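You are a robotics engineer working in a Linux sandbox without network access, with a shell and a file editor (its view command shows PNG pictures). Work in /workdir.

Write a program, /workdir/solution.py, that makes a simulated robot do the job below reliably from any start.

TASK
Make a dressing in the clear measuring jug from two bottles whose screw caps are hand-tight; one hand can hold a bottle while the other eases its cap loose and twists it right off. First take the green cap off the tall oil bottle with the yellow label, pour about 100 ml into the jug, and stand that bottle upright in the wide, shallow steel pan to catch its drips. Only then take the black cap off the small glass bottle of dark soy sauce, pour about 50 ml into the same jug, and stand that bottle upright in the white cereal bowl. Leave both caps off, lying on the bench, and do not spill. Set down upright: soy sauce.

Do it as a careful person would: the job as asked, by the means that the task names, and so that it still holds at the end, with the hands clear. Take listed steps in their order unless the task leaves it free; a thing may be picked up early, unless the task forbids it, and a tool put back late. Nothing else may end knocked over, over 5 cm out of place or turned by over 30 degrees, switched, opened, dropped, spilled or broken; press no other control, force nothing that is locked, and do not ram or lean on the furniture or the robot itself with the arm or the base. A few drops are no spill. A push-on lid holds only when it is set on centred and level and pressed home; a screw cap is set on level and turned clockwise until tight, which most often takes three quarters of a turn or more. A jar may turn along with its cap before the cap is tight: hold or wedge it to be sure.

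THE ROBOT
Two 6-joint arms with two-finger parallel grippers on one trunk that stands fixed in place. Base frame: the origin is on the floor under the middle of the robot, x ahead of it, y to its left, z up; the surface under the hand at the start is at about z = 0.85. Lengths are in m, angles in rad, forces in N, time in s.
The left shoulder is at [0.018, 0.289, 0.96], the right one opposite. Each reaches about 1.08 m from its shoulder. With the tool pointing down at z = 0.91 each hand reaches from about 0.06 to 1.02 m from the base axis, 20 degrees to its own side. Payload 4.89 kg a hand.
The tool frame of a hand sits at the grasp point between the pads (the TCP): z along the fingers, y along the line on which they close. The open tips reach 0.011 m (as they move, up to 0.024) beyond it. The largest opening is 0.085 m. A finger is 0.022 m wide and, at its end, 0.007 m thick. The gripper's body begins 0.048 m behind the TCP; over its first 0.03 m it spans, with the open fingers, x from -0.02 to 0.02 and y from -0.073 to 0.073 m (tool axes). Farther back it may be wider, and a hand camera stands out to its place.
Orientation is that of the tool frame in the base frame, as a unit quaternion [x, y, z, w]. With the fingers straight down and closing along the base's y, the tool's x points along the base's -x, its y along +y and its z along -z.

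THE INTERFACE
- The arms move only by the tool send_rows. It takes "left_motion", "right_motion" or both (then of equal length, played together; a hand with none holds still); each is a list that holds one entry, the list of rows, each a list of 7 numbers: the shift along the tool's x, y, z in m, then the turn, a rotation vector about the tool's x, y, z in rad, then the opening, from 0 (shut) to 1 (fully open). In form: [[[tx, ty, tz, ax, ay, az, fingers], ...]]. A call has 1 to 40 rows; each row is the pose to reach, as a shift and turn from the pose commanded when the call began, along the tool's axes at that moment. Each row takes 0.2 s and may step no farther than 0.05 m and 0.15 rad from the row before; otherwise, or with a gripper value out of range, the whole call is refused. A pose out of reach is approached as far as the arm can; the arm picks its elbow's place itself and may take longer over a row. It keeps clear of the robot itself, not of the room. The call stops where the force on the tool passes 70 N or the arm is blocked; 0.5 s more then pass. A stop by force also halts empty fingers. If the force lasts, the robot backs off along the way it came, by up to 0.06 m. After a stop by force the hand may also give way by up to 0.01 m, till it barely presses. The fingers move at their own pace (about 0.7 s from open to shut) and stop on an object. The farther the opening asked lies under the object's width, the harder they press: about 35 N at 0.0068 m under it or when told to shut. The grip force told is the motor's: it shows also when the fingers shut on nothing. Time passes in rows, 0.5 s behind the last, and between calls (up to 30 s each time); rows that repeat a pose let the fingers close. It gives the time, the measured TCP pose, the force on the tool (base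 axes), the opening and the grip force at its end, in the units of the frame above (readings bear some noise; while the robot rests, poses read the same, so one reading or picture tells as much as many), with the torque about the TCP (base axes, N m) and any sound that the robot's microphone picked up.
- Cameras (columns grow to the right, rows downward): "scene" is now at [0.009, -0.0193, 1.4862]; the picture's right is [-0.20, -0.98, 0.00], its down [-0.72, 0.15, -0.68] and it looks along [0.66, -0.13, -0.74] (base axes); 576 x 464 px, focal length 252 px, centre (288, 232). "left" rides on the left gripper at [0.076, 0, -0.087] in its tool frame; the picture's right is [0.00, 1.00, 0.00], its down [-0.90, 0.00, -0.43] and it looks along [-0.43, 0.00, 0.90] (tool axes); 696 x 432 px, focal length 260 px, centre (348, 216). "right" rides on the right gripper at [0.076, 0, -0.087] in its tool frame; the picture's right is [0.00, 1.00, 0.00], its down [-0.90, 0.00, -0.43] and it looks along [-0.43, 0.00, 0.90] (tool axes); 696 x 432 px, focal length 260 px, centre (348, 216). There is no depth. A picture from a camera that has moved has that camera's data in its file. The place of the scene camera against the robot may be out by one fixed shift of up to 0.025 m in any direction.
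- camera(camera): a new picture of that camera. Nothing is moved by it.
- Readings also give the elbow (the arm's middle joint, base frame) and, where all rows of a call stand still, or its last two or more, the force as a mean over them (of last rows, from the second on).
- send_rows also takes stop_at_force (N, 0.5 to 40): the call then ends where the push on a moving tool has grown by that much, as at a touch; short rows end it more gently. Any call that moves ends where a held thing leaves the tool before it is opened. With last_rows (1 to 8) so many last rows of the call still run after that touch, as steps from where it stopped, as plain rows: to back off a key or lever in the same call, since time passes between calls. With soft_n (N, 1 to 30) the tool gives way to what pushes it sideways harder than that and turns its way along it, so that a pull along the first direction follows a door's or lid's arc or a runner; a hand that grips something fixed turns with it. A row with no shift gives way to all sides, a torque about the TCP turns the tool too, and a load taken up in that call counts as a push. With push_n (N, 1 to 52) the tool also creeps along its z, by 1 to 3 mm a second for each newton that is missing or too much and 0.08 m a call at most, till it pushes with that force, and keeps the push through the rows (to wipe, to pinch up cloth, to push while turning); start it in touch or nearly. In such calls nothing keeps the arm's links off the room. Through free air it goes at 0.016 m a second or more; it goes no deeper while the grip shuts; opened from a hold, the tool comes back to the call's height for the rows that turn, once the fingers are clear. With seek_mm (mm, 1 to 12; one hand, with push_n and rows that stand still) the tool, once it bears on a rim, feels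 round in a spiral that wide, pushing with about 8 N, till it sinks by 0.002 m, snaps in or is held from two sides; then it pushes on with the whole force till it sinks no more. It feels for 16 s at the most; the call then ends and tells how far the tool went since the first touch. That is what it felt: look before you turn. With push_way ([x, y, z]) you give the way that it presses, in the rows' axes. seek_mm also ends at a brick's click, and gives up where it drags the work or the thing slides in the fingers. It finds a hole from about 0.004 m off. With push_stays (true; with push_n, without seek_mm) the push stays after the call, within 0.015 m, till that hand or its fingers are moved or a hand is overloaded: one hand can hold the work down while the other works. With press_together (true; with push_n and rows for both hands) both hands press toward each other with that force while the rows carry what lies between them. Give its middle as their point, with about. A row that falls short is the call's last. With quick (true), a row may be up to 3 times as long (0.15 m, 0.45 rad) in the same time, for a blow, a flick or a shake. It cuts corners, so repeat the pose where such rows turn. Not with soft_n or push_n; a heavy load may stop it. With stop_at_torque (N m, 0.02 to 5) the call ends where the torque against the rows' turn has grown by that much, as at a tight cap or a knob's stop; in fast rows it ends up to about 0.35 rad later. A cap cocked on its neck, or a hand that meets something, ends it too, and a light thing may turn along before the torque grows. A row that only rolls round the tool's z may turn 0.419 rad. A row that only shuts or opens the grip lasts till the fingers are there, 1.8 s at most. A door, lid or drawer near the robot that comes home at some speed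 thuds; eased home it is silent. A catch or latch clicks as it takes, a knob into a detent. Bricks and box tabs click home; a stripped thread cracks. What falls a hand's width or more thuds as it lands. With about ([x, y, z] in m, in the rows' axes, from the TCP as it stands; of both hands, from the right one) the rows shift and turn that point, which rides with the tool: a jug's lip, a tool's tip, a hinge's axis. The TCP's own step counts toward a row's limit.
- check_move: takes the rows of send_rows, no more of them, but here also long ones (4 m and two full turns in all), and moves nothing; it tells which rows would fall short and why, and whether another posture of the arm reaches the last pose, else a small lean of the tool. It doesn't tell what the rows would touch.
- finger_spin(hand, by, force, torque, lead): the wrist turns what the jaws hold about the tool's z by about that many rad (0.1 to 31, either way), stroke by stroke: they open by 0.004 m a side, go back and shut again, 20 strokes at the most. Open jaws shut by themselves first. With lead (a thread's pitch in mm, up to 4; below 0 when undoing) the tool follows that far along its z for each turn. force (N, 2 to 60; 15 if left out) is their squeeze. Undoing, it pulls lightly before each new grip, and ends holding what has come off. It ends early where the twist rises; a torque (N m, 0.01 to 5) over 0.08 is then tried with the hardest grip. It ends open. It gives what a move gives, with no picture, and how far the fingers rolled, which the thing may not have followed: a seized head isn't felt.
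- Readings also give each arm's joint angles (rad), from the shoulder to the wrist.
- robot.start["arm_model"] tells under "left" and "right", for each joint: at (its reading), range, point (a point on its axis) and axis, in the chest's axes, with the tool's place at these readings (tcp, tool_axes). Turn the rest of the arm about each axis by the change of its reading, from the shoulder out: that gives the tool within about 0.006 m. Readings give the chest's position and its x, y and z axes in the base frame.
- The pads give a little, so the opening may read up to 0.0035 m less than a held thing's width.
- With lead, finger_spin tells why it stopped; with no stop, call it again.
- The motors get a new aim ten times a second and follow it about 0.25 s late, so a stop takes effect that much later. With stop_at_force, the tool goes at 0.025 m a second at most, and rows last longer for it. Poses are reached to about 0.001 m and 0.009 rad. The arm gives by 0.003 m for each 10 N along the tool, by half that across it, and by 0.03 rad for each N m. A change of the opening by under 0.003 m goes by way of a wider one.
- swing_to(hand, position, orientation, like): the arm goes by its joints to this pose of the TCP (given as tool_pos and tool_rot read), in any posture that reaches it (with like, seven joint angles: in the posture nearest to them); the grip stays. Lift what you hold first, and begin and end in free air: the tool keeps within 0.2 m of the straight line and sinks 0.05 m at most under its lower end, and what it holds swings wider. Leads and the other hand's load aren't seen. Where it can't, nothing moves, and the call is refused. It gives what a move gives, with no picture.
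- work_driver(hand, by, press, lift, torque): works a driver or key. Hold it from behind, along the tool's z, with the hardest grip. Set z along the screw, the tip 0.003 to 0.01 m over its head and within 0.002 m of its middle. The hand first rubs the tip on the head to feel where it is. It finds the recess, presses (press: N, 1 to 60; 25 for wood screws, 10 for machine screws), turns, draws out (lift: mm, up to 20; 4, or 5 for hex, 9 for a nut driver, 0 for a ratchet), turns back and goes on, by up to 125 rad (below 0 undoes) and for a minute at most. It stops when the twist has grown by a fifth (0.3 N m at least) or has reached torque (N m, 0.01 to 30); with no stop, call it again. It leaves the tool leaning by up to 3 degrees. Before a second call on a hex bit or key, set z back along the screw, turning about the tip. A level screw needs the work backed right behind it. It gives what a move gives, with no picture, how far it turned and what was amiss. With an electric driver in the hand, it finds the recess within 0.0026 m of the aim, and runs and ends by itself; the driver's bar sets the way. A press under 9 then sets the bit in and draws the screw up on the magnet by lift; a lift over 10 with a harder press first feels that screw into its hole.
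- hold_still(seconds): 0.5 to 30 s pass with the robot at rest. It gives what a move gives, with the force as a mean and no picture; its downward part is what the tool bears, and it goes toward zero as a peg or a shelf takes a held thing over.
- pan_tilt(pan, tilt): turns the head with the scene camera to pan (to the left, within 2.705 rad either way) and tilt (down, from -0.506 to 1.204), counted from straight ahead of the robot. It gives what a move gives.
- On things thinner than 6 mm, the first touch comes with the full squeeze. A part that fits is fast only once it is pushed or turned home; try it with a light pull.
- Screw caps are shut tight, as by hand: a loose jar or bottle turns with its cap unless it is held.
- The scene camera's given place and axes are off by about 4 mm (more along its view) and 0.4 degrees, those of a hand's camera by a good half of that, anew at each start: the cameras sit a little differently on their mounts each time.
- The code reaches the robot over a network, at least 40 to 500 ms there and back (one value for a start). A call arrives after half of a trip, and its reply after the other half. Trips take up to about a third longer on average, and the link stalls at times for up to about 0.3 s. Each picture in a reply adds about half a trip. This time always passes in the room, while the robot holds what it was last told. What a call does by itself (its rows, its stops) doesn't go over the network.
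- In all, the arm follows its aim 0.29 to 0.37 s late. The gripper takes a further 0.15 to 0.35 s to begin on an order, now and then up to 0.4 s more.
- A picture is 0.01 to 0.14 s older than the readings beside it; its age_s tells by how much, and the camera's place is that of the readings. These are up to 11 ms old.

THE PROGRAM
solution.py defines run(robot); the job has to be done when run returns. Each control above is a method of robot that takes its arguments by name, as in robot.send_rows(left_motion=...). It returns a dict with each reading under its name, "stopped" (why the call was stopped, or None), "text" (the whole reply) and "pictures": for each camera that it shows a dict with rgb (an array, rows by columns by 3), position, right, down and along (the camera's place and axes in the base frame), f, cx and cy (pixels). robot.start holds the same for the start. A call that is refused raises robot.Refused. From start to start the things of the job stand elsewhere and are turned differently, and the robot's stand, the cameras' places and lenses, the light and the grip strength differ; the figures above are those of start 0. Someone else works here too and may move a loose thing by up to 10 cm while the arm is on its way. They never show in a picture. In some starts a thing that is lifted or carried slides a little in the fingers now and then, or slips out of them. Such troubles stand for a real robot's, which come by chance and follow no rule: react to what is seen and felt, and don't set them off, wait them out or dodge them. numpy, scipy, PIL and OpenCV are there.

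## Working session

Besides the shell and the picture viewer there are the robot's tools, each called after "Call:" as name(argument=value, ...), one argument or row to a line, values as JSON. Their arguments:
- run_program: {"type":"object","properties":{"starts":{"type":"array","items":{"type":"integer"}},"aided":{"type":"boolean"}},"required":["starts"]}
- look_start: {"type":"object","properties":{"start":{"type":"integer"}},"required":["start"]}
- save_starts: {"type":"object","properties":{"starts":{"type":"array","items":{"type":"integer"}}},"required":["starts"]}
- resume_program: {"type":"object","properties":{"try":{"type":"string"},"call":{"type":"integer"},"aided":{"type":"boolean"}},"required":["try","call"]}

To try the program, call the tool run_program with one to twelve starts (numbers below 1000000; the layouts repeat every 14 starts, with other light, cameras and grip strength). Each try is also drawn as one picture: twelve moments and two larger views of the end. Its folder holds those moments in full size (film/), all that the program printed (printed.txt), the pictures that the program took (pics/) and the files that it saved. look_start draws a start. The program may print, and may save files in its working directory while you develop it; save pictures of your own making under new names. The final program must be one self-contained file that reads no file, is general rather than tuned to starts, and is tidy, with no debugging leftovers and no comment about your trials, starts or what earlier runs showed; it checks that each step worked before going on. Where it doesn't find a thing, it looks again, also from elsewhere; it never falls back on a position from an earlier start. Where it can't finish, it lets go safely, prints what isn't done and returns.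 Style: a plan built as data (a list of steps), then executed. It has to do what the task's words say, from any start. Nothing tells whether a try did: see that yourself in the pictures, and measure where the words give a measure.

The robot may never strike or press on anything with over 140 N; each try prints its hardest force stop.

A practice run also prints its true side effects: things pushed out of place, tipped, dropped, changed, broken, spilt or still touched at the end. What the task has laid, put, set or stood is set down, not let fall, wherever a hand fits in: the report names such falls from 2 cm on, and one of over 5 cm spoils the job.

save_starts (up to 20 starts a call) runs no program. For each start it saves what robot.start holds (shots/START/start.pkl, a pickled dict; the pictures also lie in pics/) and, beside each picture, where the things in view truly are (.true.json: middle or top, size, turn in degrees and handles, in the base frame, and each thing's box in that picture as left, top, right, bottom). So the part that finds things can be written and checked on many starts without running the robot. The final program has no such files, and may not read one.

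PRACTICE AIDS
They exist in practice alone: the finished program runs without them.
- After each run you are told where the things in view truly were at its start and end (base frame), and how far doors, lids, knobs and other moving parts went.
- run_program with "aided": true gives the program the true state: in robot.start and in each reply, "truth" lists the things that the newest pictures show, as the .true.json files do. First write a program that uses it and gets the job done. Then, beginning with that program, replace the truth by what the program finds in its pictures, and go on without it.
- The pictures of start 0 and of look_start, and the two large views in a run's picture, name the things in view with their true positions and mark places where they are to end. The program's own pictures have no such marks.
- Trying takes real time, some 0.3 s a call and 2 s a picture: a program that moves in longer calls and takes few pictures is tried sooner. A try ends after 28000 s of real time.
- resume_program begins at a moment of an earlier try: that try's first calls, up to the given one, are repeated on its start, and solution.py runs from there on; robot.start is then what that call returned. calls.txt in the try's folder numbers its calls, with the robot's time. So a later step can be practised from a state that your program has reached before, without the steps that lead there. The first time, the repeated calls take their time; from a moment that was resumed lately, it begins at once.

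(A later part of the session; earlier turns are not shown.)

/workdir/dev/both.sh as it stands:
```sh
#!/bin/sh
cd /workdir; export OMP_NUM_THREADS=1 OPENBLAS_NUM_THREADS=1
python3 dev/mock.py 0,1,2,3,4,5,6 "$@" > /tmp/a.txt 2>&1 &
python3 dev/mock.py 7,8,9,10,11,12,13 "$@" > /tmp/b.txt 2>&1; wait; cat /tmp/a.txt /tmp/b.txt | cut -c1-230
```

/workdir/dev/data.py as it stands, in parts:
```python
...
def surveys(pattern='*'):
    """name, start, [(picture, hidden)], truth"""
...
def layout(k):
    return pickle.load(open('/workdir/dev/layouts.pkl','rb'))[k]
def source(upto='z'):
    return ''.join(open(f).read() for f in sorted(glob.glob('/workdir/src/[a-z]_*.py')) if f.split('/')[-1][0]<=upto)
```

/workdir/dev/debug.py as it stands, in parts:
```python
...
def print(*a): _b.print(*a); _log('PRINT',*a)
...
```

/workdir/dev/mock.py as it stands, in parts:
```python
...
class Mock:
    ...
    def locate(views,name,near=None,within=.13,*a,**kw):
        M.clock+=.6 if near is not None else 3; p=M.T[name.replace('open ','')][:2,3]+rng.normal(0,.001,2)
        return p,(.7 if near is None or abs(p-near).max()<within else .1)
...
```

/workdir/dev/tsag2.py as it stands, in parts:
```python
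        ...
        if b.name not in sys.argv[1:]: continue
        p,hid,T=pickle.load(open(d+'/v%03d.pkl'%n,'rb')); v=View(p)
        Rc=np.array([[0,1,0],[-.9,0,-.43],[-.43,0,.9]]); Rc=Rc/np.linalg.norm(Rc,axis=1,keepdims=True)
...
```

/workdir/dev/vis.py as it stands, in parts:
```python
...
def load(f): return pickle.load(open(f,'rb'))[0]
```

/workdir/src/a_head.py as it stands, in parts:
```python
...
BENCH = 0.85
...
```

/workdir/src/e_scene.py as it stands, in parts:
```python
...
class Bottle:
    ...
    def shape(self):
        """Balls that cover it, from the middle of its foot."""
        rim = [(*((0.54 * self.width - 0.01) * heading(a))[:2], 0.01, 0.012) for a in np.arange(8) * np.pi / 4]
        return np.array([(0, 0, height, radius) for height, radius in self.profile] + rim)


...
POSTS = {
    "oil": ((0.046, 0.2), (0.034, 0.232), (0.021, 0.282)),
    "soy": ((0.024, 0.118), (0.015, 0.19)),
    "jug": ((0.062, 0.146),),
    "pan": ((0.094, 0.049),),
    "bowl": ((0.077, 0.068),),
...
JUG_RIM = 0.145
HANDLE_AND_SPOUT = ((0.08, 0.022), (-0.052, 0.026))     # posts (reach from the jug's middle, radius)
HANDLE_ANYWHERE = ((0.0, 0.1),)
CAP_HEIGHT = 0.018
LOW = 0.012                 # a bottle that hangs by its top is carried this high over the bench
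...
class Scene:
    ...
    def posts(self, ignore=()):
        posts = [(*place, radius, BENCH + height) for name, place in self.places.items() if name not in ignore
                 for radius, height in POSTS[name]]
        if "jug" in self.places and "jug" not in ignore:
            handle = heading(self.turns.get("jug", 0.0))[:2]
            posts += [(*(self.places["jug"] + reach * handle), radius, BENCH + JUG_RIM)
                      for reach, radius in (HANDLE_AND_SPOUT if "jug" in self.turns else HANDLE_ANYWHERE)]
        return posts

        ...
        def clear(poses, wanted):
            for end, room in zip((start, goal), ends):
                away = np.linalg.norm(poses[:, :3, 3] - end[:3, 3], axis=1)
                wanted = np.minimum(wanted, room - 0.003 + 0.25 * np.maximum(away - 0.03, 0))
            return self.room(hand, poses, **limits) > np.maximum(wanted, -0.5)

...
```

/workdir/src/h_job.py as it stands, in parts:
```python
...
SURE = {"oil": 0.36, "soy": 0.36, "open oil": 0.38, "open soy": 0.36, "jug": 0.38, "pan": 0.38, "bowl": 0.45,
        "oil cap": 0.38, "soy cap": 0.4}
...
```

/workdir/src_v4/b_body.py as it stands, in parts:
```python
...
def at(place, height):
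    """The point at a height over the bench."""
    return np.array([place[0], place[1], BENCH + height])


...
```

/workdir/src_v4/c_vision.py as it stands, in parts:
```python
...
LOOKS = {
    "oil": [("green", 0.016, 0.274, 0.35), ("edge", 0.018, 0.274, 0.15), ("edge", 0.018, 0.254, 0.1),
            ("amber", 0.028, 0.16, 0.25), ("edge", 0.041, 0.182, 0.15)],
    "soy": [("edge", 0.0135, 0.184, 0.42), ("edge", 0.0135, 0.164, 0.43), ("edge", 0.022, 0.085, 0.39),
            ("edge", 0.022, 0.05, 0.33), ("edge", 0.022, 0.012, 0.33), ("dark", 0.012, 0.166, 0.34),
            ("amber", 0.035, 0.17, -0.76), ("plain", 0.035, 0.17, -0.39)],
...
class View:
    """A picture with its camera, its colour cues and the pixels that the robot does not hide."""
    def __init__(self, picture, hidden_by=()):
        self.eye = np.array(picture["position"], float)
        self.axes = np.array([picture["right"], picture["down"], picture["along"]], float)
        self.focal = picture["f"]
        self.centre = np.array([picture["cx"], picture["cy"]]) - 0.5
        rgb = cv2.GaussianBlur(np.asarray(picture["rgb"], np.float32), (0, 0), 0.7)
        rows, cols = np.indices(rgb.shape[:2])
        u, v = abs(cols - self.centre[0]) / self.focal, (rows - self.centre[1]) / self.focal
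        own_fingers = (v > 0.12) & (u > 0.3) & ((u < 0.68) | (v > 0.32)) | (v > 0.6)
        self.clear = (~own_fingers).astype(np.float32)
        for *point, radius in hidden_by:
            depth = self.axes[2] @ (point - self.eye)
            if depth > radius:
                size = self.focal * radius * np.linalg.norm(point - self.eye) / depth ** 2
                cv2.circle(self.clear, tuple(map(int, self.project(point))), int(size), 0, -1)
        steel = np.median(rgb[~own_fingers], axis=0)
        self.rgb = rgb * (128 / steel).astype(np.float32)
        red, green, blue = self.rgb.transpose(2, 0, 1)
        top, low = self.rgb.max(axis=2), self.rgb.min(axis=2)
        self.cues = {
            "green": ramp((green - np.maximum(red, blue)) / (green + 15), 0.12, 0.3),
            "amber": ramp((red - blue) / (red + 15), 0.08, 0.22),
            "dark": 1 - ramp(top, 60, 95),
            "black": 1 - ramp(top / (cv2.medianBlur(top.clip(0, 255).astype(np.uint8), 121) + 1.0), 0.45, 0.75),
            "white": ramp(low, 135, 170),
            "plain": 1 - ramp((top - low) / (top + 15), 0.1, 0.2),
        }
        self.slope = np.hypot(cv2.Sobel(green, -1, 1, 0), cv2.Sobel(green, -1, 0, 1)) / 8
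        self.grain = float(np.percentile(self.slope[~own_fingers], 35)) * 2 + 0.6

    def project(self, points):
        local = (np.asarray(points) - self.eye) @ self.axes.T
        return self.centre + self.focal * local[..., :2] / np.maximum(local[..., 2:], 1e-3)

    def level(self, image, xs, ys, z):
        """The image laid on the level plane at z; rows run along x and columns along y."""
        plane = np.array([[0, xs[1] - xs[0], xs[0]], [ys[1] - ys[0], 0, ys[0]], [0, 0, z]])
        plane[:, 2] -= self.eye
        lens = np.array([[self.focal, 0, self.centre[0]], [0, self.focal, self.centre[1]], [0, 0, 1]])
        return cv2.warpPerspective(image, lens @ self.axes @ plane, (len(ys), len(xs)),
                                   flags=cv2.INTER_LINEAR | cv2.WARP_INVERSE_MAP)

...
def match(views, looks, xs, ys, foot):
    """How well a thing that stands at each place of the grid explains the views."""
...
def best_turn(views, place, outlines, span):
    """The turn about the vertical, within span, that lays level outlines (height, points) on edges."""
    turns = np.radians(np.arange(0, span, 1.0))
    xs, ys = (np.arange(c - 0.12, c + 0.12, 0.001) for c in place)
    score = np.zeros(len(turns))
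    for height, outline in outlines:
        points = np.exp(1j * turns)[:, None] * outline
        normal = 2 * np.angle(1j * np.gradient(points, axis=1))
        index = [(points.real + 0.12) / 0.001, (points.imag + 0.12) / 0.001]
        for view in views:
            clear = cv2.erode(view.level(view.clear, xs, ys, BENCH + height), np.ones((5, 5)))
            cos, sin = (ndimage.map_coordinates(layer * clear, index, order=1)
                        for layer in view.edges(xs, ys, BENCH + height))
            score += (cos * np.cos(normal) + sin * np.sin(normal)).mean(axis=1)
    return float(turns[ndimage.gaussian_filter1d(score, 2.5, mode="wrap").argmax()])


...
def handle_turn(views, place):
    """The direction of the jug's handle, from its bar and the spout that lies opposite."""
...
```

```bash
cd /workdir && cat > dev/thandle.py <<'E'
import sys; sys.path.insert(0,'/workdir/dev')
from data import *; exec(source().replace("    return float(turns[ndimage.gaussian_filter1d(score, 2.5, mode=\"wrap\").argmax()])","    return ndimage.gaussian_filter1d(score, 2.5, mode='wrap')/len(views)"))
rows=[]
for d in sorted(glob.glob('/workdir/runs/01[34]_*')):
    V,_=pickle.load(open(d+'/dbg.pkl','rb'))
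    for name,ids,a,k,r,T in V:
        if name!='jug' or len(ids)>2 or 'jug' not in T: continue
        if np.linalg.norm(r[0]-T['jug'][0][:2])>.012: continue
        views=[View(*pickle.load(open(d+'/v%03d.pkl'%i,'rb'))[:2]) for i in ids]
        out=[]
        for p in (r[0],T['jug'][0][:2]):
            s=handle_turn(views,p); y=int(round(T['jug'][1]))%360
            e=(s.argmax()-y+180)%360-180; near=np.roll(s,-y+5)[:11].max(); far=np.roll(s,-y-25)[:310].max()
            out+=[e,near,far]
        rows.append(out)
        if abs(out[0])>10: print(d[-11:],ids,'%.1f'%(1000*np.linalg.norm(r[0]-T['jug'][0][:2])),np.round(out,2),flush=True)
R=np.array(rows); print(len(R),(abs(R[:,0])>10).sum(),(abs(R[:,3])>10).sum())
print('near-far',np.percentile(R[:,1]-R[:,2],[0,5,10,25,50,75]).round(2)); print('far',np.percentile(R[:,2],[0,25,50,90,100]).round(2))
E
time python3 dev/thandle.py
```

```text
013_start26 [56] 0.5 [121.     0.76   1.77 121.     0.77   1.75]
013_start26 [60] 1.1 [120.     0.71   1.61 120.     0.72   1.64]
013_start26 [63] 0.5 [121.     0.77   1.62 121.     0.77   1.62]
013_start26 [209] 1.5 [150.     1.18   1.33   0.     1.47   1.29]
013_start27 [52] 1.4 [-108.      0.4     0.69  115.      0.42    0.75]
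013_start27 [57] 4.6 [-1.35e+02  1.10e-01  8.00e-01 -4.20e+01  2.90e-01  9.40e-01]
013_start27 [64] 3.3 [102.     0.47   0.73 102.     0.52   0.78]
013_start27 [197] 0.5 [-46.     0.55   1.31 -46.     0.45   1.3 ]
013_start27 [201] 0.5 [165.     0.93   1.1  165.     0.89   1.1 ]
013_start27 [204] 0.5 [165.     1.04   1.21 165.     1.     1.19]
013_start28 [59] 4.8 [-115.      0.44    0.98  -35.      0.46    0.75]
013_start28 [63] 4.8 [-114.      0.5     0.96  175.      0.45    0.75]
013_start28 [66] 4.8 [-113.      0.25    0.87 -114.      0.37    0.69]
013_start28 [198] 3.9 [143.     0.43   0.99 142.     0.25   0.98]
013_start28 [202] 4.4 [1.74e+02 4.80e-01 7.10e-01 4.60e+01 1.70e-01 7.70e-01]
013_start28 [204] 4.4 [174.     0.43   0.65  47.     0.29   0.78]
013_start29 [50] 5.3 [115.     0.58   0.61  -1.     0.89   0.58]
013_start29 [59] 4.7 [166.     0.61   0.71 118.     0.68   0.84]
013_start29 [185] 2.6 [166.     0.62   1.05 -17.     0.43   0.78]
013_start29 [192] 2.7 [-17.     0.58   0.83 167.     0.19   0.75]
013_start30 [57] 8.4 [ 71.     0.26   1.1  144.     0.42   1.31]
013_start30 [61] 8.4 [ 71.     0.46   1.46 145.     0.47   1.38]
013_start30 [64] 9.3 [ 1.74e+02 -9.00e-02  8.90e-01  7.20e+01  3.60e-01  7.60e-01]
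013_start30 [207] 5.8 [-106.      1.09    1.19 -119.      0.52    1.45]
013_start31 [56] 0.8 [161.     0.66   0.95  38.     0.58   1.01]
013_start31 [60] 0.8 [178.     0.65   0.86 179.     0.6    0.77]
013_start31 [63] 0.8 [24.    0.57  0.83 23.    0.58  0.81]
013_start31 [205] 4.0 [142.     0.85   1.16 145.     1.17   1.37]
013_start31 [208] 3.7 [81.    0.81  1.12 76.    0.54  0.9 ]
013_start32 [54] 5.3 [152.     0.96   1.13 -22.     0.73   0.86]
013_start32 [200] 6.2 [103.     0.5    0.96   1.     1.08   1.01]
013_start33 [200] 2.9 [-116.      0.55    1.2  -102.      0.69    1.17]
013_start33 [204] 3.4 [-151.      0.58    1.     -7.      1.06    1.02]
013_start33 [207] 2.9 [71.    0.54  1.16 69.    0.93  1.56]
013_start34 [60] 5.0 [-30.     0.97   1.27 149.     0.44   0.9 ]
013_start34 [63] 6.0 [1.45e+02 4.60e-01 1.08e+00 1.49e+02 9.00e-02 1.03e+00]
013_start34 [192] 5.8 [141.     1.22   1.26 139.     0.86   0.87]
013_start35 [56] 6.8 [1.66e+02 1.20e-01 1.01e+00 1.53e+02 7.00e-02 7.50e-01]
013_start35 [60] 6.6 [ 1.66e+02  1.90e-01  1.08e+00  1.52e+02 -3.00e-02  7.80e-01]
013_start35 [63] 6.6 [-1.50e+02  3.90e-01  9.80e-01  1.53e+02  3.00e-02  7.80e-01]
013_start35 [200] 9.7 [49.    0.41  1.15 60.    0.55  0.81]
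013_start35 [204] 4.4 [-118.      1.04    1.16   -3.      1.08    0.92]
013_start35 [207] 9.0 [48.    0.98  1.15 60.    0.23  0.72]
013_start36 [58] 3.4 [53.    0.8   1.4  55.    0.93  1.46]
013_start36 [65] 3.1 [51.    1.09  1.23 53.    0.77  1.17]
013_start36 [194] 2.7 [61.    0.64  1.17 53.    0.68  1.14]
013_start36 [197] 3.6 [53.    0.76  1.3  53.    0.58  1.37]
013_start36 [199] 4.3 [-58.     1.2    1.21  53.     0.69   1.  ]
013_start38 [60] 8.1 [127.     0.61   0.88 131.     0.21   0.58]
013_start38 [64] 6.7 [128.     0.58   0.83  -3.     0.6    0.54]
013_start38 [67] 6.7 [128.     0.51   0.92 131.     0.56   0.76]
013_start38 [189] 2.4 [53.    1.04  1.19 49.    0.93  1.27]
014_start42 [167] 2.9 [ 6.30e+01  2.80e-01  1.18e+00 -1.53e+02  1.40e-01  8.80e-01]
014_start42 [173] 3.9 [141.     1.53   1.54 141.     1.02   1.41]
014_start43 [75] 2.1 [-87.     0.83   0.88 -31.     0.83   0.96]
014_start43 [75, 77] 3.1 [151.     0.39   1.11 152.     0.46   0.98]
014_start43 [88] 3.1 [-138.      0.38    0.97 -141.      0.84    1.12]
014_start45 [175, 177] 1.4 [99.    0.36  0.59 99.    0.43  0.6 ]
014_start46 [167] 1.5 [66.    0.82  0.95 19.    0.73  0.86]
014_start46 [173] 4.3 [26.    0.79  1.33 27.    0.9   1.44]
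014_start46 [177] 1.3 [26.    0.93  1.09 27.    0.9   1.25]
014_start46 [180] 3.3 [25.    0.45  0.74  2.    0.71  0.65]
014_start48 [80, 82] 5.3 [-105.      0.67    0.77    5.      0.74    0.58]
014_start48 [86] 4.5 [ 40.     0.14   0.8  -36.     0.09   0.89]
014_start48 [90] 4.5 [40.    0.2   0.85 43.    0.33  0.83]
014_start48 [93] 4.5 [39.    0.19  0.93 42.    0.06  0.86]
014_start49 [177] 2.0 [-130.      0.83    1.01 -131.      0.79    1.04]
014_start49 [184] 2.0 [68.    1.    1.14 65.    0.93  1.18]
014_start51 [77, 79] 2.1 [142.     0.71   1.38   0.     1.24   1.18]
014_start51 [83] 1.4 [-119.      0.82    1.07 -119.      0.89    1.22]
014_start51 [87] 2.1 [-115.      0.71    1.07   -2.      1.07    1.06]
014_start51 [90] 1.4 [-121.      0.72    0.83 -120.      0.85    0.95]
014_start52 [78] 2.2 [44.    0.39  0.75 44.    0.34  0.95]
014_start52 [78, 80] 3.1 [172.     0.52   0.88  44.     0.53   0.9 ]
014_start52 [84] 5.3 [127.     0.45   0.84 -21.     0.26   0.6 ]
014_start52 [88] 8.4 [125.     0.44   0.74 129.     0.49   0.63]
014_start52 [91] 3.1 [127.     0.42   0.71 129.     0.53   0.67]
014_start53 [76, 78] 1.5 [135.     0.37   0.56 134.     0.41   0.53]
014_start53 [82] 3.9 [-35.     0.48   1.03 135.     0.38   1.29]
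014_start53 [86] 4.8 [-36.     0.42   1.43 137.     0.17   1.28]
014_start53 [89] 4.8 [-35.     0.38   1.01 135.     0.21   1.35]
014_start53 [99] 6.4 [176.     0.57   0.72 133.     0.8    0.92]
014_start53 [105] 5.5 [-35.     0.34   0.88 137.     0.22   1.2 ]
014_start53 [109] 4.6 [112.     0.57   0.98   2.     0.72   0.69]
014_start53 [112] 4.3 [-106.      0.18    1.07  137.      0.29    1.28]
014_start54 [169] 0.7 [-16.     0.13   0.92 -16.     0.12   0.86]
014_start54 [175] 3.3 [17.    1.06  0.8  19.    1.02  0.64]
163 87 93
near-far [-1.01 -0.88 -0.68 -0.4  -0.04  0.41]
far [0.2  0.69 0.88 1.21 1.77]
real	0m26.248s
user	0m26.068s
sys	0m0.268s
```

```bash
cd /workdir && python3 - <<'E'
f='src/e_scene.py'; s=open(f).read()
s=s.replace('''HANDLE_AND_SPOUT = ((0.08, 0.022), (-0.052, 0.026))     # posts (reach from the jug's middle, radius)
HANDLE_ANYWHERE = ((0.0, 0.1),)
''','''# Posts (reach from the jug's middle, radius, height), for a jug whose turn is known and for one that has been moved.
HANDLE_AND_SPOUT = ((0.08, 0.022, JUG_RIM), (-0.052, 0.026, JUG_RIM))
HANDLE_ANYWHERE = ((0.0, 0.094, 0.125),)
''')
s=s.replace('''radius, BENCH + JUG_RIM)
                      for reach, radius in (HANDLE''','''radius, BENCH + height)
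                      for reach, radius, height in (HANDLE''')
open(f,'w').write(s)
E
WIDE=1 sh dev/both.sh "[0]" 0 | cut -c1-200; cat > dev/tsurvey.py <<'E'
import sys; sys.path.insert(0,'/workdir/dev')
from data import *; exec(source())
for name,s,pics,T in surveys(sys.argv[1]):
    views=[View(*p) for p in pics]; out=[]; taken=[]
    for n in("oil","bowl","soy","pan","jug"):
        p,sc=locate(views,n,avoid=taken); p2,s2=locate(views,n,T[n],.006); p3,s3=locate(views,n,avoid=taken+[(T[n],.03)])
        taken.append((T[n],POSTS[n][0][0]+.01)); out.append('%s %.2f/%.2f%s'%(n,s2,s3,'' if np.linalg.norm(p-T[n])<.01 and sc>SURE[n] else ' ***'))
    print(name,*out,flush=True)
E
(python3 dev/tsurvey.py '013_*' > /tmp/s1.txt & python3 dev/tsurvey.py '014_*' > /tmp/s2.txt; wait; cat /tmp/s1.txt /tmp/s2.txt)
```

```text
0 0 OK 1019s cpu 8 ml 103 45  room 0.031 oil>57,-7/-40(L0)1s r39 oilcap@35,-10 lift88/65 p21/30 p21/30 soy>55,14/-10(L0)1s r32 soycap@63,3 lift91/73 b-81/-0 r34 soy@58,-10
1 0 OK 967s cpu 7 ml 101 52  room 0.030 oil>66,-1/10(L0)1s r33 oilcap@35,-20 lift88/65 p-6/53 p-6/53 soy>51,17/0(L0)1s r35 soycap@63,8 lift91/73 b-81/28 b-81/28
2 0 OK 932s cpu 8 ml 99 48  room 0.030 oil>60,2/0(L0)1s r34 oilcap@48,-15 lift88/65 p-12/54 p-12/54 soy>51,17/0(L0)1s r35 soycap@63,8 lift91/73 b-45/76 b-45/76
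3 0 OK 935s cpu 7 ml 105 53  room 0.031 oil>54,2/-50(L0)1s r31 oilcap@43,-10 lift88/65 p-15/49 p-15/49 soy>48,5/-20(L0)1s r31 soycap@55,-7 lift91/73 b-48/26 b-48/26
4 0 OK 965s cpu 8 ml 102 48  room 0.041 oil>62,9/-3(L0)1s r35 oilcap@65,-7 lift88/65 p12/50 p12/50 soy>51,23/10(L14)1s r32 soycap@60,13 lift91/73 b-75/2 r31 soy@57,-10
5 0 OK 965s cpu 8 ml 90 49  room 0.035 oil>57,5/0(L0)1s r30 oilcap@55,-35 lift88/65 p15/50 p15/50 soy>51,23/10(L0)1s r35 soycap@55,8 lift91/73 b-60/3 r36 soy@52,0
6 0 OK 870s cpu 7 ml 102 47  room 0.031 oil>51,8/-10(L0)1s r31 oilcap@35,-5 lift88/65 p3/57 p3/57 soy>51,23/10(L14)1s r32 soycap@60,13 lift91/73 b-72/34 b-72/34
7 0 OK 983s cpu 8 ml 102 50  room 0.032 oil>60,5/-50(L0)1s r30 oilcap@43,-5 lift88/65 p6/52 p6/52 soy>51,14/0(L0)1s r39 soycap@60,3 lift91/73 b-69/-0 r36 soy@63,-5
8 0 OK 946s cpu 7 ml 100 48  room 0.031 oil>60,5/10(L14)1s r36 oilcap@35,-15 lift88/65 p45/40 p45/40 soy>51,23/10(L0)1s r32 soycap@60,13 lift91/73 b-72/35 b-72/35
9 0 OK 958s cpu 8 ml 99 53  room 0.030 oil>60,5/10(L0)1s r33 oilcap@60,-15 lift88/65 p9/52 p9/52 soy>51,23/10(L0)1s r32 soycap@60,13 lift91/73 b-51/47 b-51/47
10 0 OK 1007s cpu 7 ml 104 53  room 0.030 oil>60,5/0(L0)1s r32 oilcap@53,-35 lift88/65 p9/51 p9/51 soy>51,23/10(L0)1s r32 soycap@60,13 lift91/73 b-66/16 b-66/16
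11 0 OK 932s cpu 7 ml 99 49  room 0.030 oil>51,-1/-20(L0)1s r36 oilcap@35,-15 lift88/65 p15/52 p15/52 soy>48,23/10(L0)1s r37 soycap@57,13 lift91/73 b-72/46 b-72/46
12 0 OK 988s cpu 8 ml 98 51  room 0.033 oil>60,5/-50(L0)1s r35 oilcap@37,0 lift88/65 p-3/57 p-3/57 soy>51,17/0(L0)1s r35 soycap@63,8 lift91/73 b-90/-3 r37 soy@55,5
13 0 OK 1010s cpu 8 ml 99 51  room 0.033 oil>48,5/-20(L0)1s r39 oilcap@65,-5 lift88/65 p-27/47 p-27/47 soy>51,23/10(L0)1s r32 soycap@60,13 lift91/73 b-87/11 r41 soy@55,3
013_start26 oil 0.57/0.32 bowl 0.68/0.35 soy 0.56/0.15 pan 0.54/0.23 jug 0.57/0.38
013_start27 oil 0.41/0.21 bowl 0.76/0.37 soy 0.47/0.17 pan 0.60/0.26 jug 0.55/0.40
013_start28 oil 0.54/0.17 bowl 0.66/0.35 soy 0.45/0.14 pan 0.52/0.24 jug 0.62/0.39
013_start29 oil 0.50/0.29 bowl 0.74/0.35 soy 0.41/0.12 pan 0.50/0.23 jug 0.65/0.36
013_start30 oil 0.51/0.38 bowl 0.67/0.32 soy 0.53/0.13 pan 0.47/0.14 jug 0.60/0.35
013_start31 oil 0.56/0.36 bowl 0.76/0.34 soy 0.44/0.16 pan 0.44/0.16 jug 0.64/0.42
013_start32 oil 0.55/0.30 bowl 0.65/0.35 soy 0.44/0.17 pan 0.46/0.23 jug 0.50/0.31
013_start33 oil 0.52/0.21 bowl 0.65/0.34 soy 0.54/0.19 pan 0.46/0.25 jug 0.53/0.44
013_start34 oil 0.49/0.22 bowl 0.79/0.38 soy 0.54/0.21 pan 0.56/0.26 jug 0.53/0.38
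013_start35 oil 0.49/0.31 bowl 0.70/0.38 soy 0.56/0.16 pan 0.47/0.21 jug 0.57/0.38
013_start36 oil 0.59/0.27 bowl 0.74/0.32 soy 0.57/0.20 pan 0.53/0.24 jug 0.60/0.34
013_start38 oil 0.57/0.31 bowl 0.76/0.37 soy 0.54/0.17 pan 0.46/0.26 *** jug 0.62/0.37
014_start42 oil 0.53/0.17 bowl 0.64/0.38 soy 0.35/0.12 *** pan 0.51/0.21 jug 0.65/0.40
014_start43 oil 0.58/0.28 bowl 0.68/0.37 soy 0.58/0.22 pan 0.52/0.24 jug 0.60/0.39
014_start45 oil 0.55/0.38 bowl 0.72/0.31 soy 0.57/0.16 pan 0.42/0.18 *** jug 0.56/0.44
014_start46 oil 0.57/0.28 bowl 0.67/0.34 soy 0.51/0.21 pan 0.45/0.22 *** jug 0.51/0.35
014_start47 oil 0.53/0.36 bowl 0.66/0.34 soy 0.57/0.19 pan 0.47/0.24 jug 0.55/0.37
014_start48 oil 0.20/0.19 *** bowl 0.79/0.34 soy 0.56/0.20 pan 0.53/0.20 jug 0.49/0.39
014_start49 oil 0.56/0.32 bowl 0.71/0.38 soy 0.55/0.18 pan 0.49/0.24 jug 0.59/0.34
014_start50 oil 0.54/0.27 bowl 0.69/0.32 soy 0.58/0.21 pan 0.49/0.27 jug 0.56/0.42
014_start51 oil 0.52/0.28 bowl 0.59/0.30 soy 0.44/0.17 pan 0.32/0.16 *** jug 0.54/0.35
014_start52 oil 0.58/0.33 bowl 0.66/0.40 soy 0.52/0.19 pan 0.49/0.23 jug 0.61/0.38
014_start53 oil 0.51/0.18 bowl 0.69/0.38 soy 0.41/0.13 pan 0.50/0.26 jug 0.61/0.41
014_start54 oil 0.57/0.31 bowl 0.69/0.36 soy 0.58/0.21 pan 0.57/0.24 jug 0.54/0.38
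```

```bash
cd /workdir && cat > /tmp/t.py <<'E'
import sys; sys.path.insert(0,'/workdir/dev')
from data import *; exec(source())
ims=[]
for pat in('014_start48','013_start34','013_start27'):
  for name,s,pics,T in surveys(pat):
    views=[View(*p) for p in pics]; c=T['oil']; xs,ys=(np.arange(q-.06,q+.0601,.002) for q in c)
    print(name,c)
    row=[]
    for i,v in enumerate(views):
        uv=v.project(at(c,.274)); 
        print(' view',i,uv.round(),[round(float(match([v],[l[:3]+(1,)],xs,ys,BENCH)[28:33,28:33].max()),2) for l in LOOKS['oil']], 'clear',v.level(v.clear,xs,ys,BENCH+.274)[30,30], v.level(v.rgb,xs,ys,BENCH+.274)[30,30].round())
        im=np.asarray(pics[i][0]['rgb']).copy(); im=(im*(0.5+0.5*v.clear[...,None])).astype('uint8'); cv2.circle(im,tuple(int(np.clip(q,-999,999)) for q in uv),4,(255,0,0),-1); row.append(cv2.resize(im,None,fx=.7,fy=.7,interpolation=cv2.INTER_AREA))
    if not ims: ims=[np.hstack(row[:3]),np.hstack(row[3:])]
cv2.imwrite('/workdir/m.png',np.vstack(ims)[...,::-1])
E
python3 /tmp/t.py
```

```text
014_start48 [0.523 0.018]
 view 0 [554. 284.] [0.0, 0.0, 0.0, 0.0, 0.0] clear 0.0 [ 46. 103.  59.]
 view 1 [219. 301.] [0.0, 0.0, 0.0, 0.47, 0.46] clear 0.0 [151. 151. 155.]
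 view 2 [-99. 165.] [0.0, 0.0, 0.0, 0.61, 0.52] clear 0.0 [0. 0. 0.]
 view 3 [396. 216.] [0.0, 0.0, 0.0, 0.0, 0.0] clear 0.0 [40. 95. 51.]
 view 4 [734.  39.] [0.0, 0.0, 0.52, 0.68, 0.49] clear 0.0 [0. 0. 0.]
 view 5 [  -8. -153.] [0.0, 0.0, 0.0, 0.0, 0.0] clear 0.0 [0. 0. 0.]
013_start34 [0.523 0.018]
 view 0 [557. 285.] [0.0, 0.0, 0.0, 0.0, 0.0] clear 0.0 [ 47. 103.  60.]
 view 1 [221. 300.] [0.0, 0.0, 0.0, 0.5, 0.52] clear 0.0 [39. 40. 42.]
 view 2 [-98. 169.] [0.0, 0.0, 0.0, 0.59, 0.52] clear 0.0 [0. 0. 0.]
 view 3 [395. 219.] [0.88, 0.65, 0.55, 0.61, 0.57] clear 1.0 [40. 94. 49.]
 view 4 [745.  36.] [0.0, 0.0, 0.33, 0.69, 0.48] clear 0.0 [0. 0. 0.]
 view 5 [ -22. -181.] [0.0, 0.0, 0.0, 0.0, 0.0] clear 0.0 [0. 0. 0.]
013_start27 [0.488 0.087]
 view 0 [618. 263.] [0.0, 0.0, 0.0, 0.0, 0.0] clear 0.0 [ 43. 101.  58.]
 view 1 [265. 280.] [0.59, 0.54, 0.46, 0.67, 0.67] clear 0.0 [ 46. 103.  58.]
 view 2 [-60. 138.] [0.0, 0.0, 0.0, 0.63, 0.61] clear 0.0 [0. 0. 0.]
 view 3 [457. 190.] [0.44, 0.6, 0.55, 0.42, 0.49] clear 0.0 [39. 96. 51.]
 view 4 [873. -18.] [0.0, 0.0, 0.0, 0.66, 0.47] clear 0.0 [0. 0. 0.]
 view 5 [  63. -311.] [0.0, 0.0, 0.0, 0.0, 0.0] clear 0.0 [0. 0. 0.]
```

View /workdir/m.png

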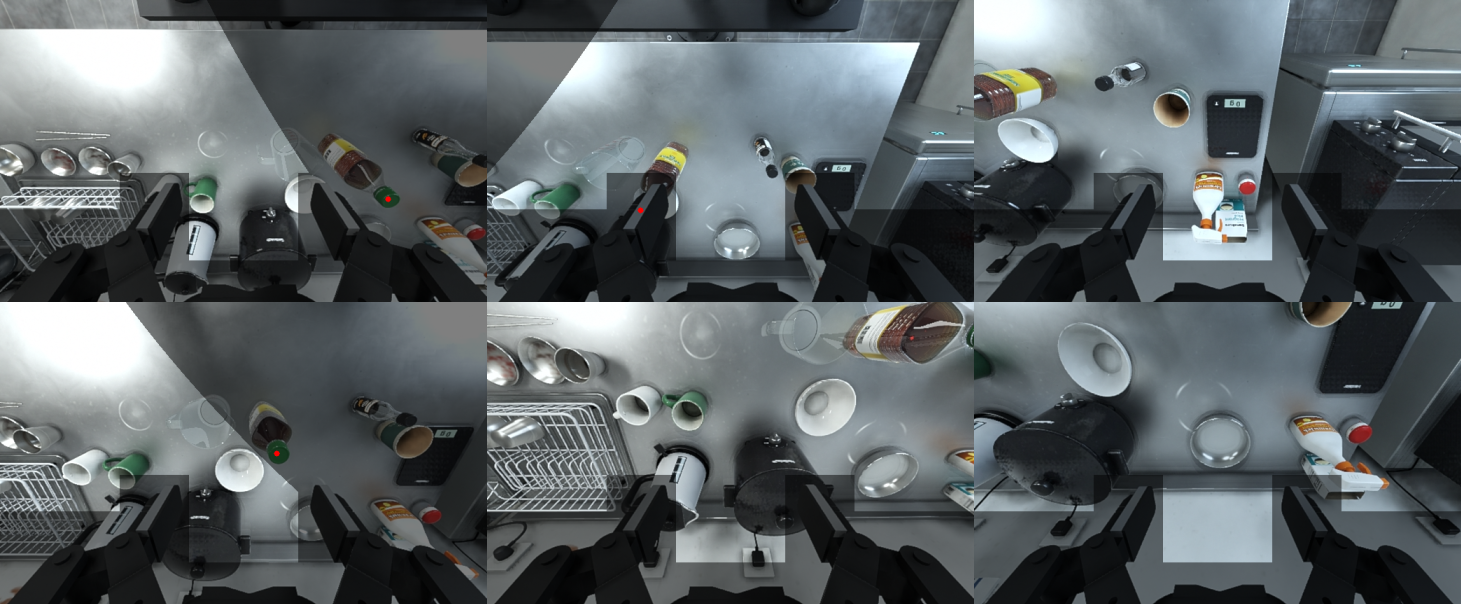

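```bash
cd /workdir && python3 dev/tfind.py '013_,014_' oil soy jug pan bowl > /tmp/f_old1.txt 2>&1 &
cd /workdir && python3 dev/tfind.py '013_,014_' 'open oil' 'open soy' 'oil cap' 'soy cap' > /tmp/f_old2.txt 2>&1; wait; cat /tmp/f_old1.txt /tmp/f_old2.txt | cut -c1-330; cat dev/samples.py
```

```text
Traceback (most recent call last):
  File "/workdir/dev/tfind.py", line 19, in <module>
    A=np.array([r[1:] for r in R]); ok=(A[:,0]<.012)&(A[:,1]+.1>SURE[name]); bad=(A[:,4]<.012)&(A[:,3]+.1>SURE[name])
                                        ~^^^^^
IndexError: too many indices for array: array is 1-dimensional, but 2 were indexed
Traceback (most recent call last):
  File "/workdir/dev/tfind.py", line 19, in <module>
    A=np.array([r[1:] for r in R]); ok=(A[:,0]<.012)&(A[:,1]+.1>SURE[name]); bad=(A[:,4]<.012)&(A[:,3]+.1>SURE[name])
                                        ~^^^^^
IndexError: too many indices for array: array is 1-dimensional, but 2 were indexed
"""labelled views from aided runs"""
import sys,glob,pickle,re,numpy as np
sys.path.insert(0,'/workdir/dev'); import data,vis
HT={'oil':.27,'soy':.18,'open oil':.27,'open soy':.18,'jug':.145,'pan':.047,'bowl':.066,'oil cap':.02,'soy cap':.02}
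def samples(name,patterns=('012_*','013_*','014_*'),far=.8):
    key=name.replace('open ','').replace(' ',''); base=key[:3]
    for pat in patterns:
      for d in sorted(glob.glob('/workdir/runs/'+pat)):
        L=open(d+'/log.txt').read()
        for f in sorted(glob.glob(d+'/v[0-9]*.pkl')):
            n=int(f.split('/v')[-1][:-4]); p,hid,T=pickle.load(open(f,'rb')); t=T.get(key)
            if t is None or t[3]!=n or (t[2] or 0)>8: continue
            c=t[0]; foot=0.0; hid=np.reshape(hid,(-1,4))
            if base in('oil','soy') and key==base:
                cap=T.get(base+'cap'); off=len(re.findall('come off',L[:max(0,L.find(' #%d '%n))]))>(base=='soy')
                if off!=name.startswith('open'): continue
                foot=c[2]-.85-(.136 if base=='oil' else .091)
                if foot>.012: continue
                if len(hid) and np.linalg.norm(hid[:,:3]-c,axis=1).min()<.06: continue
                foot=max(0,round(foot/.004)*.004)
            if 'cap' in key and c[2]>.863: continue
            if name in('pan','bowl'):
                b=T.get('oil' if name=='pan' else 'soy')
                if b is not None and np.linalg.norm(b[0][:2]-c[:2])<.04 and b[0][2]<(.995 if name=='pan' else .955): continue
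            pts=np.array([[*c[:2],.85],[*c[:2],.85+HT[name]]]); e=pts-p['position']
            if (e@p['along']).min()<.05 or np.linalg.norm(e[0])>far: continue
            uv=vis.proj(p,pts)
            if uv[:,0].min()<25 or uv[:,0].max()>670 or uv[:,1].min()<12: continue
            yield d[-11:].replace('_start','/'),n,p,hid,c[:2].copy(),foot,T
```

```bash
cd /workdir && python3 - <<'E'
f='src/c_vision.py'; s=open(f).read()
a=s[s.index("        rows, cols = np.indices(rgb.shape[:2])"):s.index("        steel = np.median")]
b='''        rows, cols = np.indices(rgb.shape[:2])
        u, v = (cols - self.centre[0]) / self.focal, (rows - self.centre[1]) / self.focal
        own_fingers = (v > 0.12) & (abs(u) > 0.3) & ((abs(u) < 0.68) | (v > 0.32)) | (v > 0.6)
        rays = (np.dstack([u, v, np.ones_like(u)]) / np.sqrt(u ** 2 + v ** 2 + 1)[..., None]).astype(np.float32)
        self.clear = (~own_fingers).astype(np.float32)
        for *point, radius in hidden_by:
            local = (self.axes @ (point - self.eye)).astype(np.float32)
            self.clear[rays @ local > math.sqrt(max(0, local @ local - (radius + 0.004) ** 2))] = 0
'''
open(f,'w').write(s.replace(a,b))
E
cat > dev/replay.py <<'E'
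import sys,time; sys.path.insert(0,'/workdir/dev')
from data import *; exec(source()); cv2.setNumThreads(1)
rows=[]
for d in sorted(glob.glob('/workdir/runs/'+sys.argv[1])):
    V,_=pickle.load(open(d+'/dbg.pkl','rb')); C={}
    for name,ids,a,k,r,T in V:
        t=T.get(name.replace('open ','').replace(' ',''))
        if t is None: continue
        for i in ids:
            if i not in C: C[i]=View(*pickle.load(open(d+'/v%03d.pkl'%i,'rb'))[:2])
        p,s=locate([C[i] for i in ids],name,*a,**k)
        rows.append((d[-11:],name,ids,np.linalg.norm(r[0]-t[0][:2]),r[1],np.linalg.norm(p-t[0][:2]),s,t[3]>=ids[-1]))
pickle.dump(rows,open(sys.argv[2],'wb'))
E
export OMP_NUM_THREADS=1 OPENBLAS_NUM_THREADS=1; time (python3 dev/replay.py '013_*' /tmp/r1.pkl & python3 dev/replay.py '014_*' /tmp/r2.pkl; wait)
cat > dev/replay_sum.py <<'E'
import pickle,numpy as np
R=pickle.load(open('/tmp/r1.pkl','rb'))+pickle.load(open('/tmp/r2.pkl','rb'))
for n in sorted({r[1] for r in R}):
  for sv in(1,0):
    A=np.array([r[3:7] for r in R if r[1]==n and (len(r[2])==6)==sv and r[7]|sv])
    if len(A): print('%-9s'%n,'survey' if sv else 'close ',len(A),*['err %s score %s'%((np.percentile(A[:,k],[50,90,100])*1000).round(1),np.percentile(A[:,k+1],[0,10,50]).round(2)) for k in(0,2)])
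for r in R:
    if r[7] and (r[5]>.011 or r[6]<.33): print(r[0],r[1],r[2],np.round(r[3:7],3))
E
python3 dev/replay_sum.py
```

```text
bowl      survey 23 err [3.  4.5 6.3] score [0.59 0.65 0.69] err [3.  4.5 6.3] score [0.59 0.65 0.69]
bowl      close  54 err [2.3 4.4 8.1] score [0.31 0.43 0.65] err [2.2 4.2 8.1] score [0.33 0.46 0.67]
jug       survey 21 err [3.1 6.6 7.3] score [0.5  0.53 0.57] err [3.1 6.6 7.3] score [0.5  0.52 0.57]
jug       close  166 err [3.7 6.3 9.7] score [0.17 0.44 0.52] err [ 3.7  6.3 10.2] score [0.4  0.44 0.52]
oil       survey 24 err [  2.9   4.5 413.6] score [0.19 0.49 0.54] err [3.  4.6 6. ] score [0.5  0.53 0.57]
oil       close  97 err [2.  3.4 8.1] score [0.43 0.51 0.55] err [2.  3.4 7.8] score [0.49 0.51 0.56]
oil cap   close  26 err [  2.3   3.9 120. ] score [0.   0.73 0.84] err [2.  3.4 3.9] score [0.79 0.81 0.84]
open oil  close  103 err [ 4.3  8.2 14.2] score [0.   0.52 0.66] err [ 4.3  7.8 12. ] score [0.42 0.53 0.67]
open soy  close  51 err [ 2.   4.2 67.6] score [0.31 0.43 0.55] err [2.  4.1 6.4] score [0.37 0.44 0.68]
pan       survey 22 err [ 5.8 10.  12.5] score [0.32 0.44 0.49] err [ 5.7  9.8 12.5] score [0.32 0.44 0.49]
pan       close  80 err [ 5.  10.6 13.1] score [0.4  0.49 0.56] err [ 4.8 10.8 13.4] score [0.46 0.49 0.56]
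soy       survey 23 err [2.2 4.5 5. ] score [0.35 0.42 0.54] err [2.2 3.8 5. ] score [0.38 0.41 0.52]
soy       close  91 err [  2.1   4.2 222.9] score [-0.    0.52  0.6 ] err [2.1 3.7 7.2] score [0.48 0.55 0.61]
soy cap   close  29 err [  3.6  33.3 167.2] score [0.   0.19 0.7 ] err [2.8 5.1 6.2] score [0.62 0.66 0.76]
013_start30 bowl [311] [0.002 0.31  0.001 0.329]
013_start33 pan [136] [0.011 0.59  0.011 0.6  ]
013_start34 pan [128] [0.005 0.543 0.012 0.559]
013_start34 pan [136] [0.013 0.578 0.012 0.59 ]
013_start34 pan [142] [0.005 0.576 0.013 0.624]
014_start46 pan [2, 4, 6, 8, 10, 12] [0.013 0.455 0.013 0.455]
014_start49 pan [98] [0.013 0.578 0.013 0.591]
014_start49 pan [104] [0.012 0.603 0.012 0.657]
014_start51 pan [2, 4, 6, 8, 10, 12] [0.006 0.325 0.006 0.323]
014_start52 pan [107] [0.013 0.572 0.013 0.586]
014_start53 pan [119] [0.013 0.544 0.013 0.555]
014_start54 open oil [62] [0.012 0.513 0.012 0.513]
real	5m50.269s
user	9m53.269s
sys	0m15.830s
```

```bash
cd /workdir && cat > /tmp/t.py <<'E'
import sys; sys.path.insert(0,'/workdir/dev')
from data import *
N={}; exec(source(),N); O={}; exec(''.join(open(f).read() for f in sorted(glob.glob('/workdir/src_v4/[a-z]_*.py'))),O)
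import cv2
tiles=[]
for name,s,pics,T in list(surveys('01[34]_*')):
    hs=[]
    for M in(O,N):
        C=M['Clutter']([M['View'](*p) for p in pics],[(T[n],M['POSTS'][n][0][0]+(0.055 if n=='jug' else 0.03)) for n in('oil','soy','jug','pan','bowl')])
        hs.append((C.distance[:,12:]<=0).sum(0))
    o,n=hs; g=np.clip(n*8+60*(n>0),0,255); im=np.dstack([g,g,g]).astype('uint8'); im[n>o+2]=(0,0,255); im[n<o-2]=(0,255,0)
    im=cv2.resize(im[::-1,::-1],None,fx=2.4,fy=2.4,interpolation=cv2.INTER_NEAREST)
    for k in('oil','soy','jug','pan','bowl'): cv2.circle(im,(int((0.75-T[k][1])*240),int((1.1-T[k][0])*240)),int(N['POSTS'][k][0][0]*240),(255,160,0),1)
    cv2.putText(im,name[-2:]+' L%d'%(s%14),(5,195),0,.5,(255,255,255)); tiles.append(np.pad(im,((1,1),(1,1),(0,0)),constant_values=128))
cv2.imwrite('/workdir/m.png',np.vstack([np.hstack(tiles[i:i+4]) for i in range(0,24,4)]))
E
time python3 /tmp/t.py
```

```text
real	0m29.900s
user	0m29.575s
sys	0m0.823s
```

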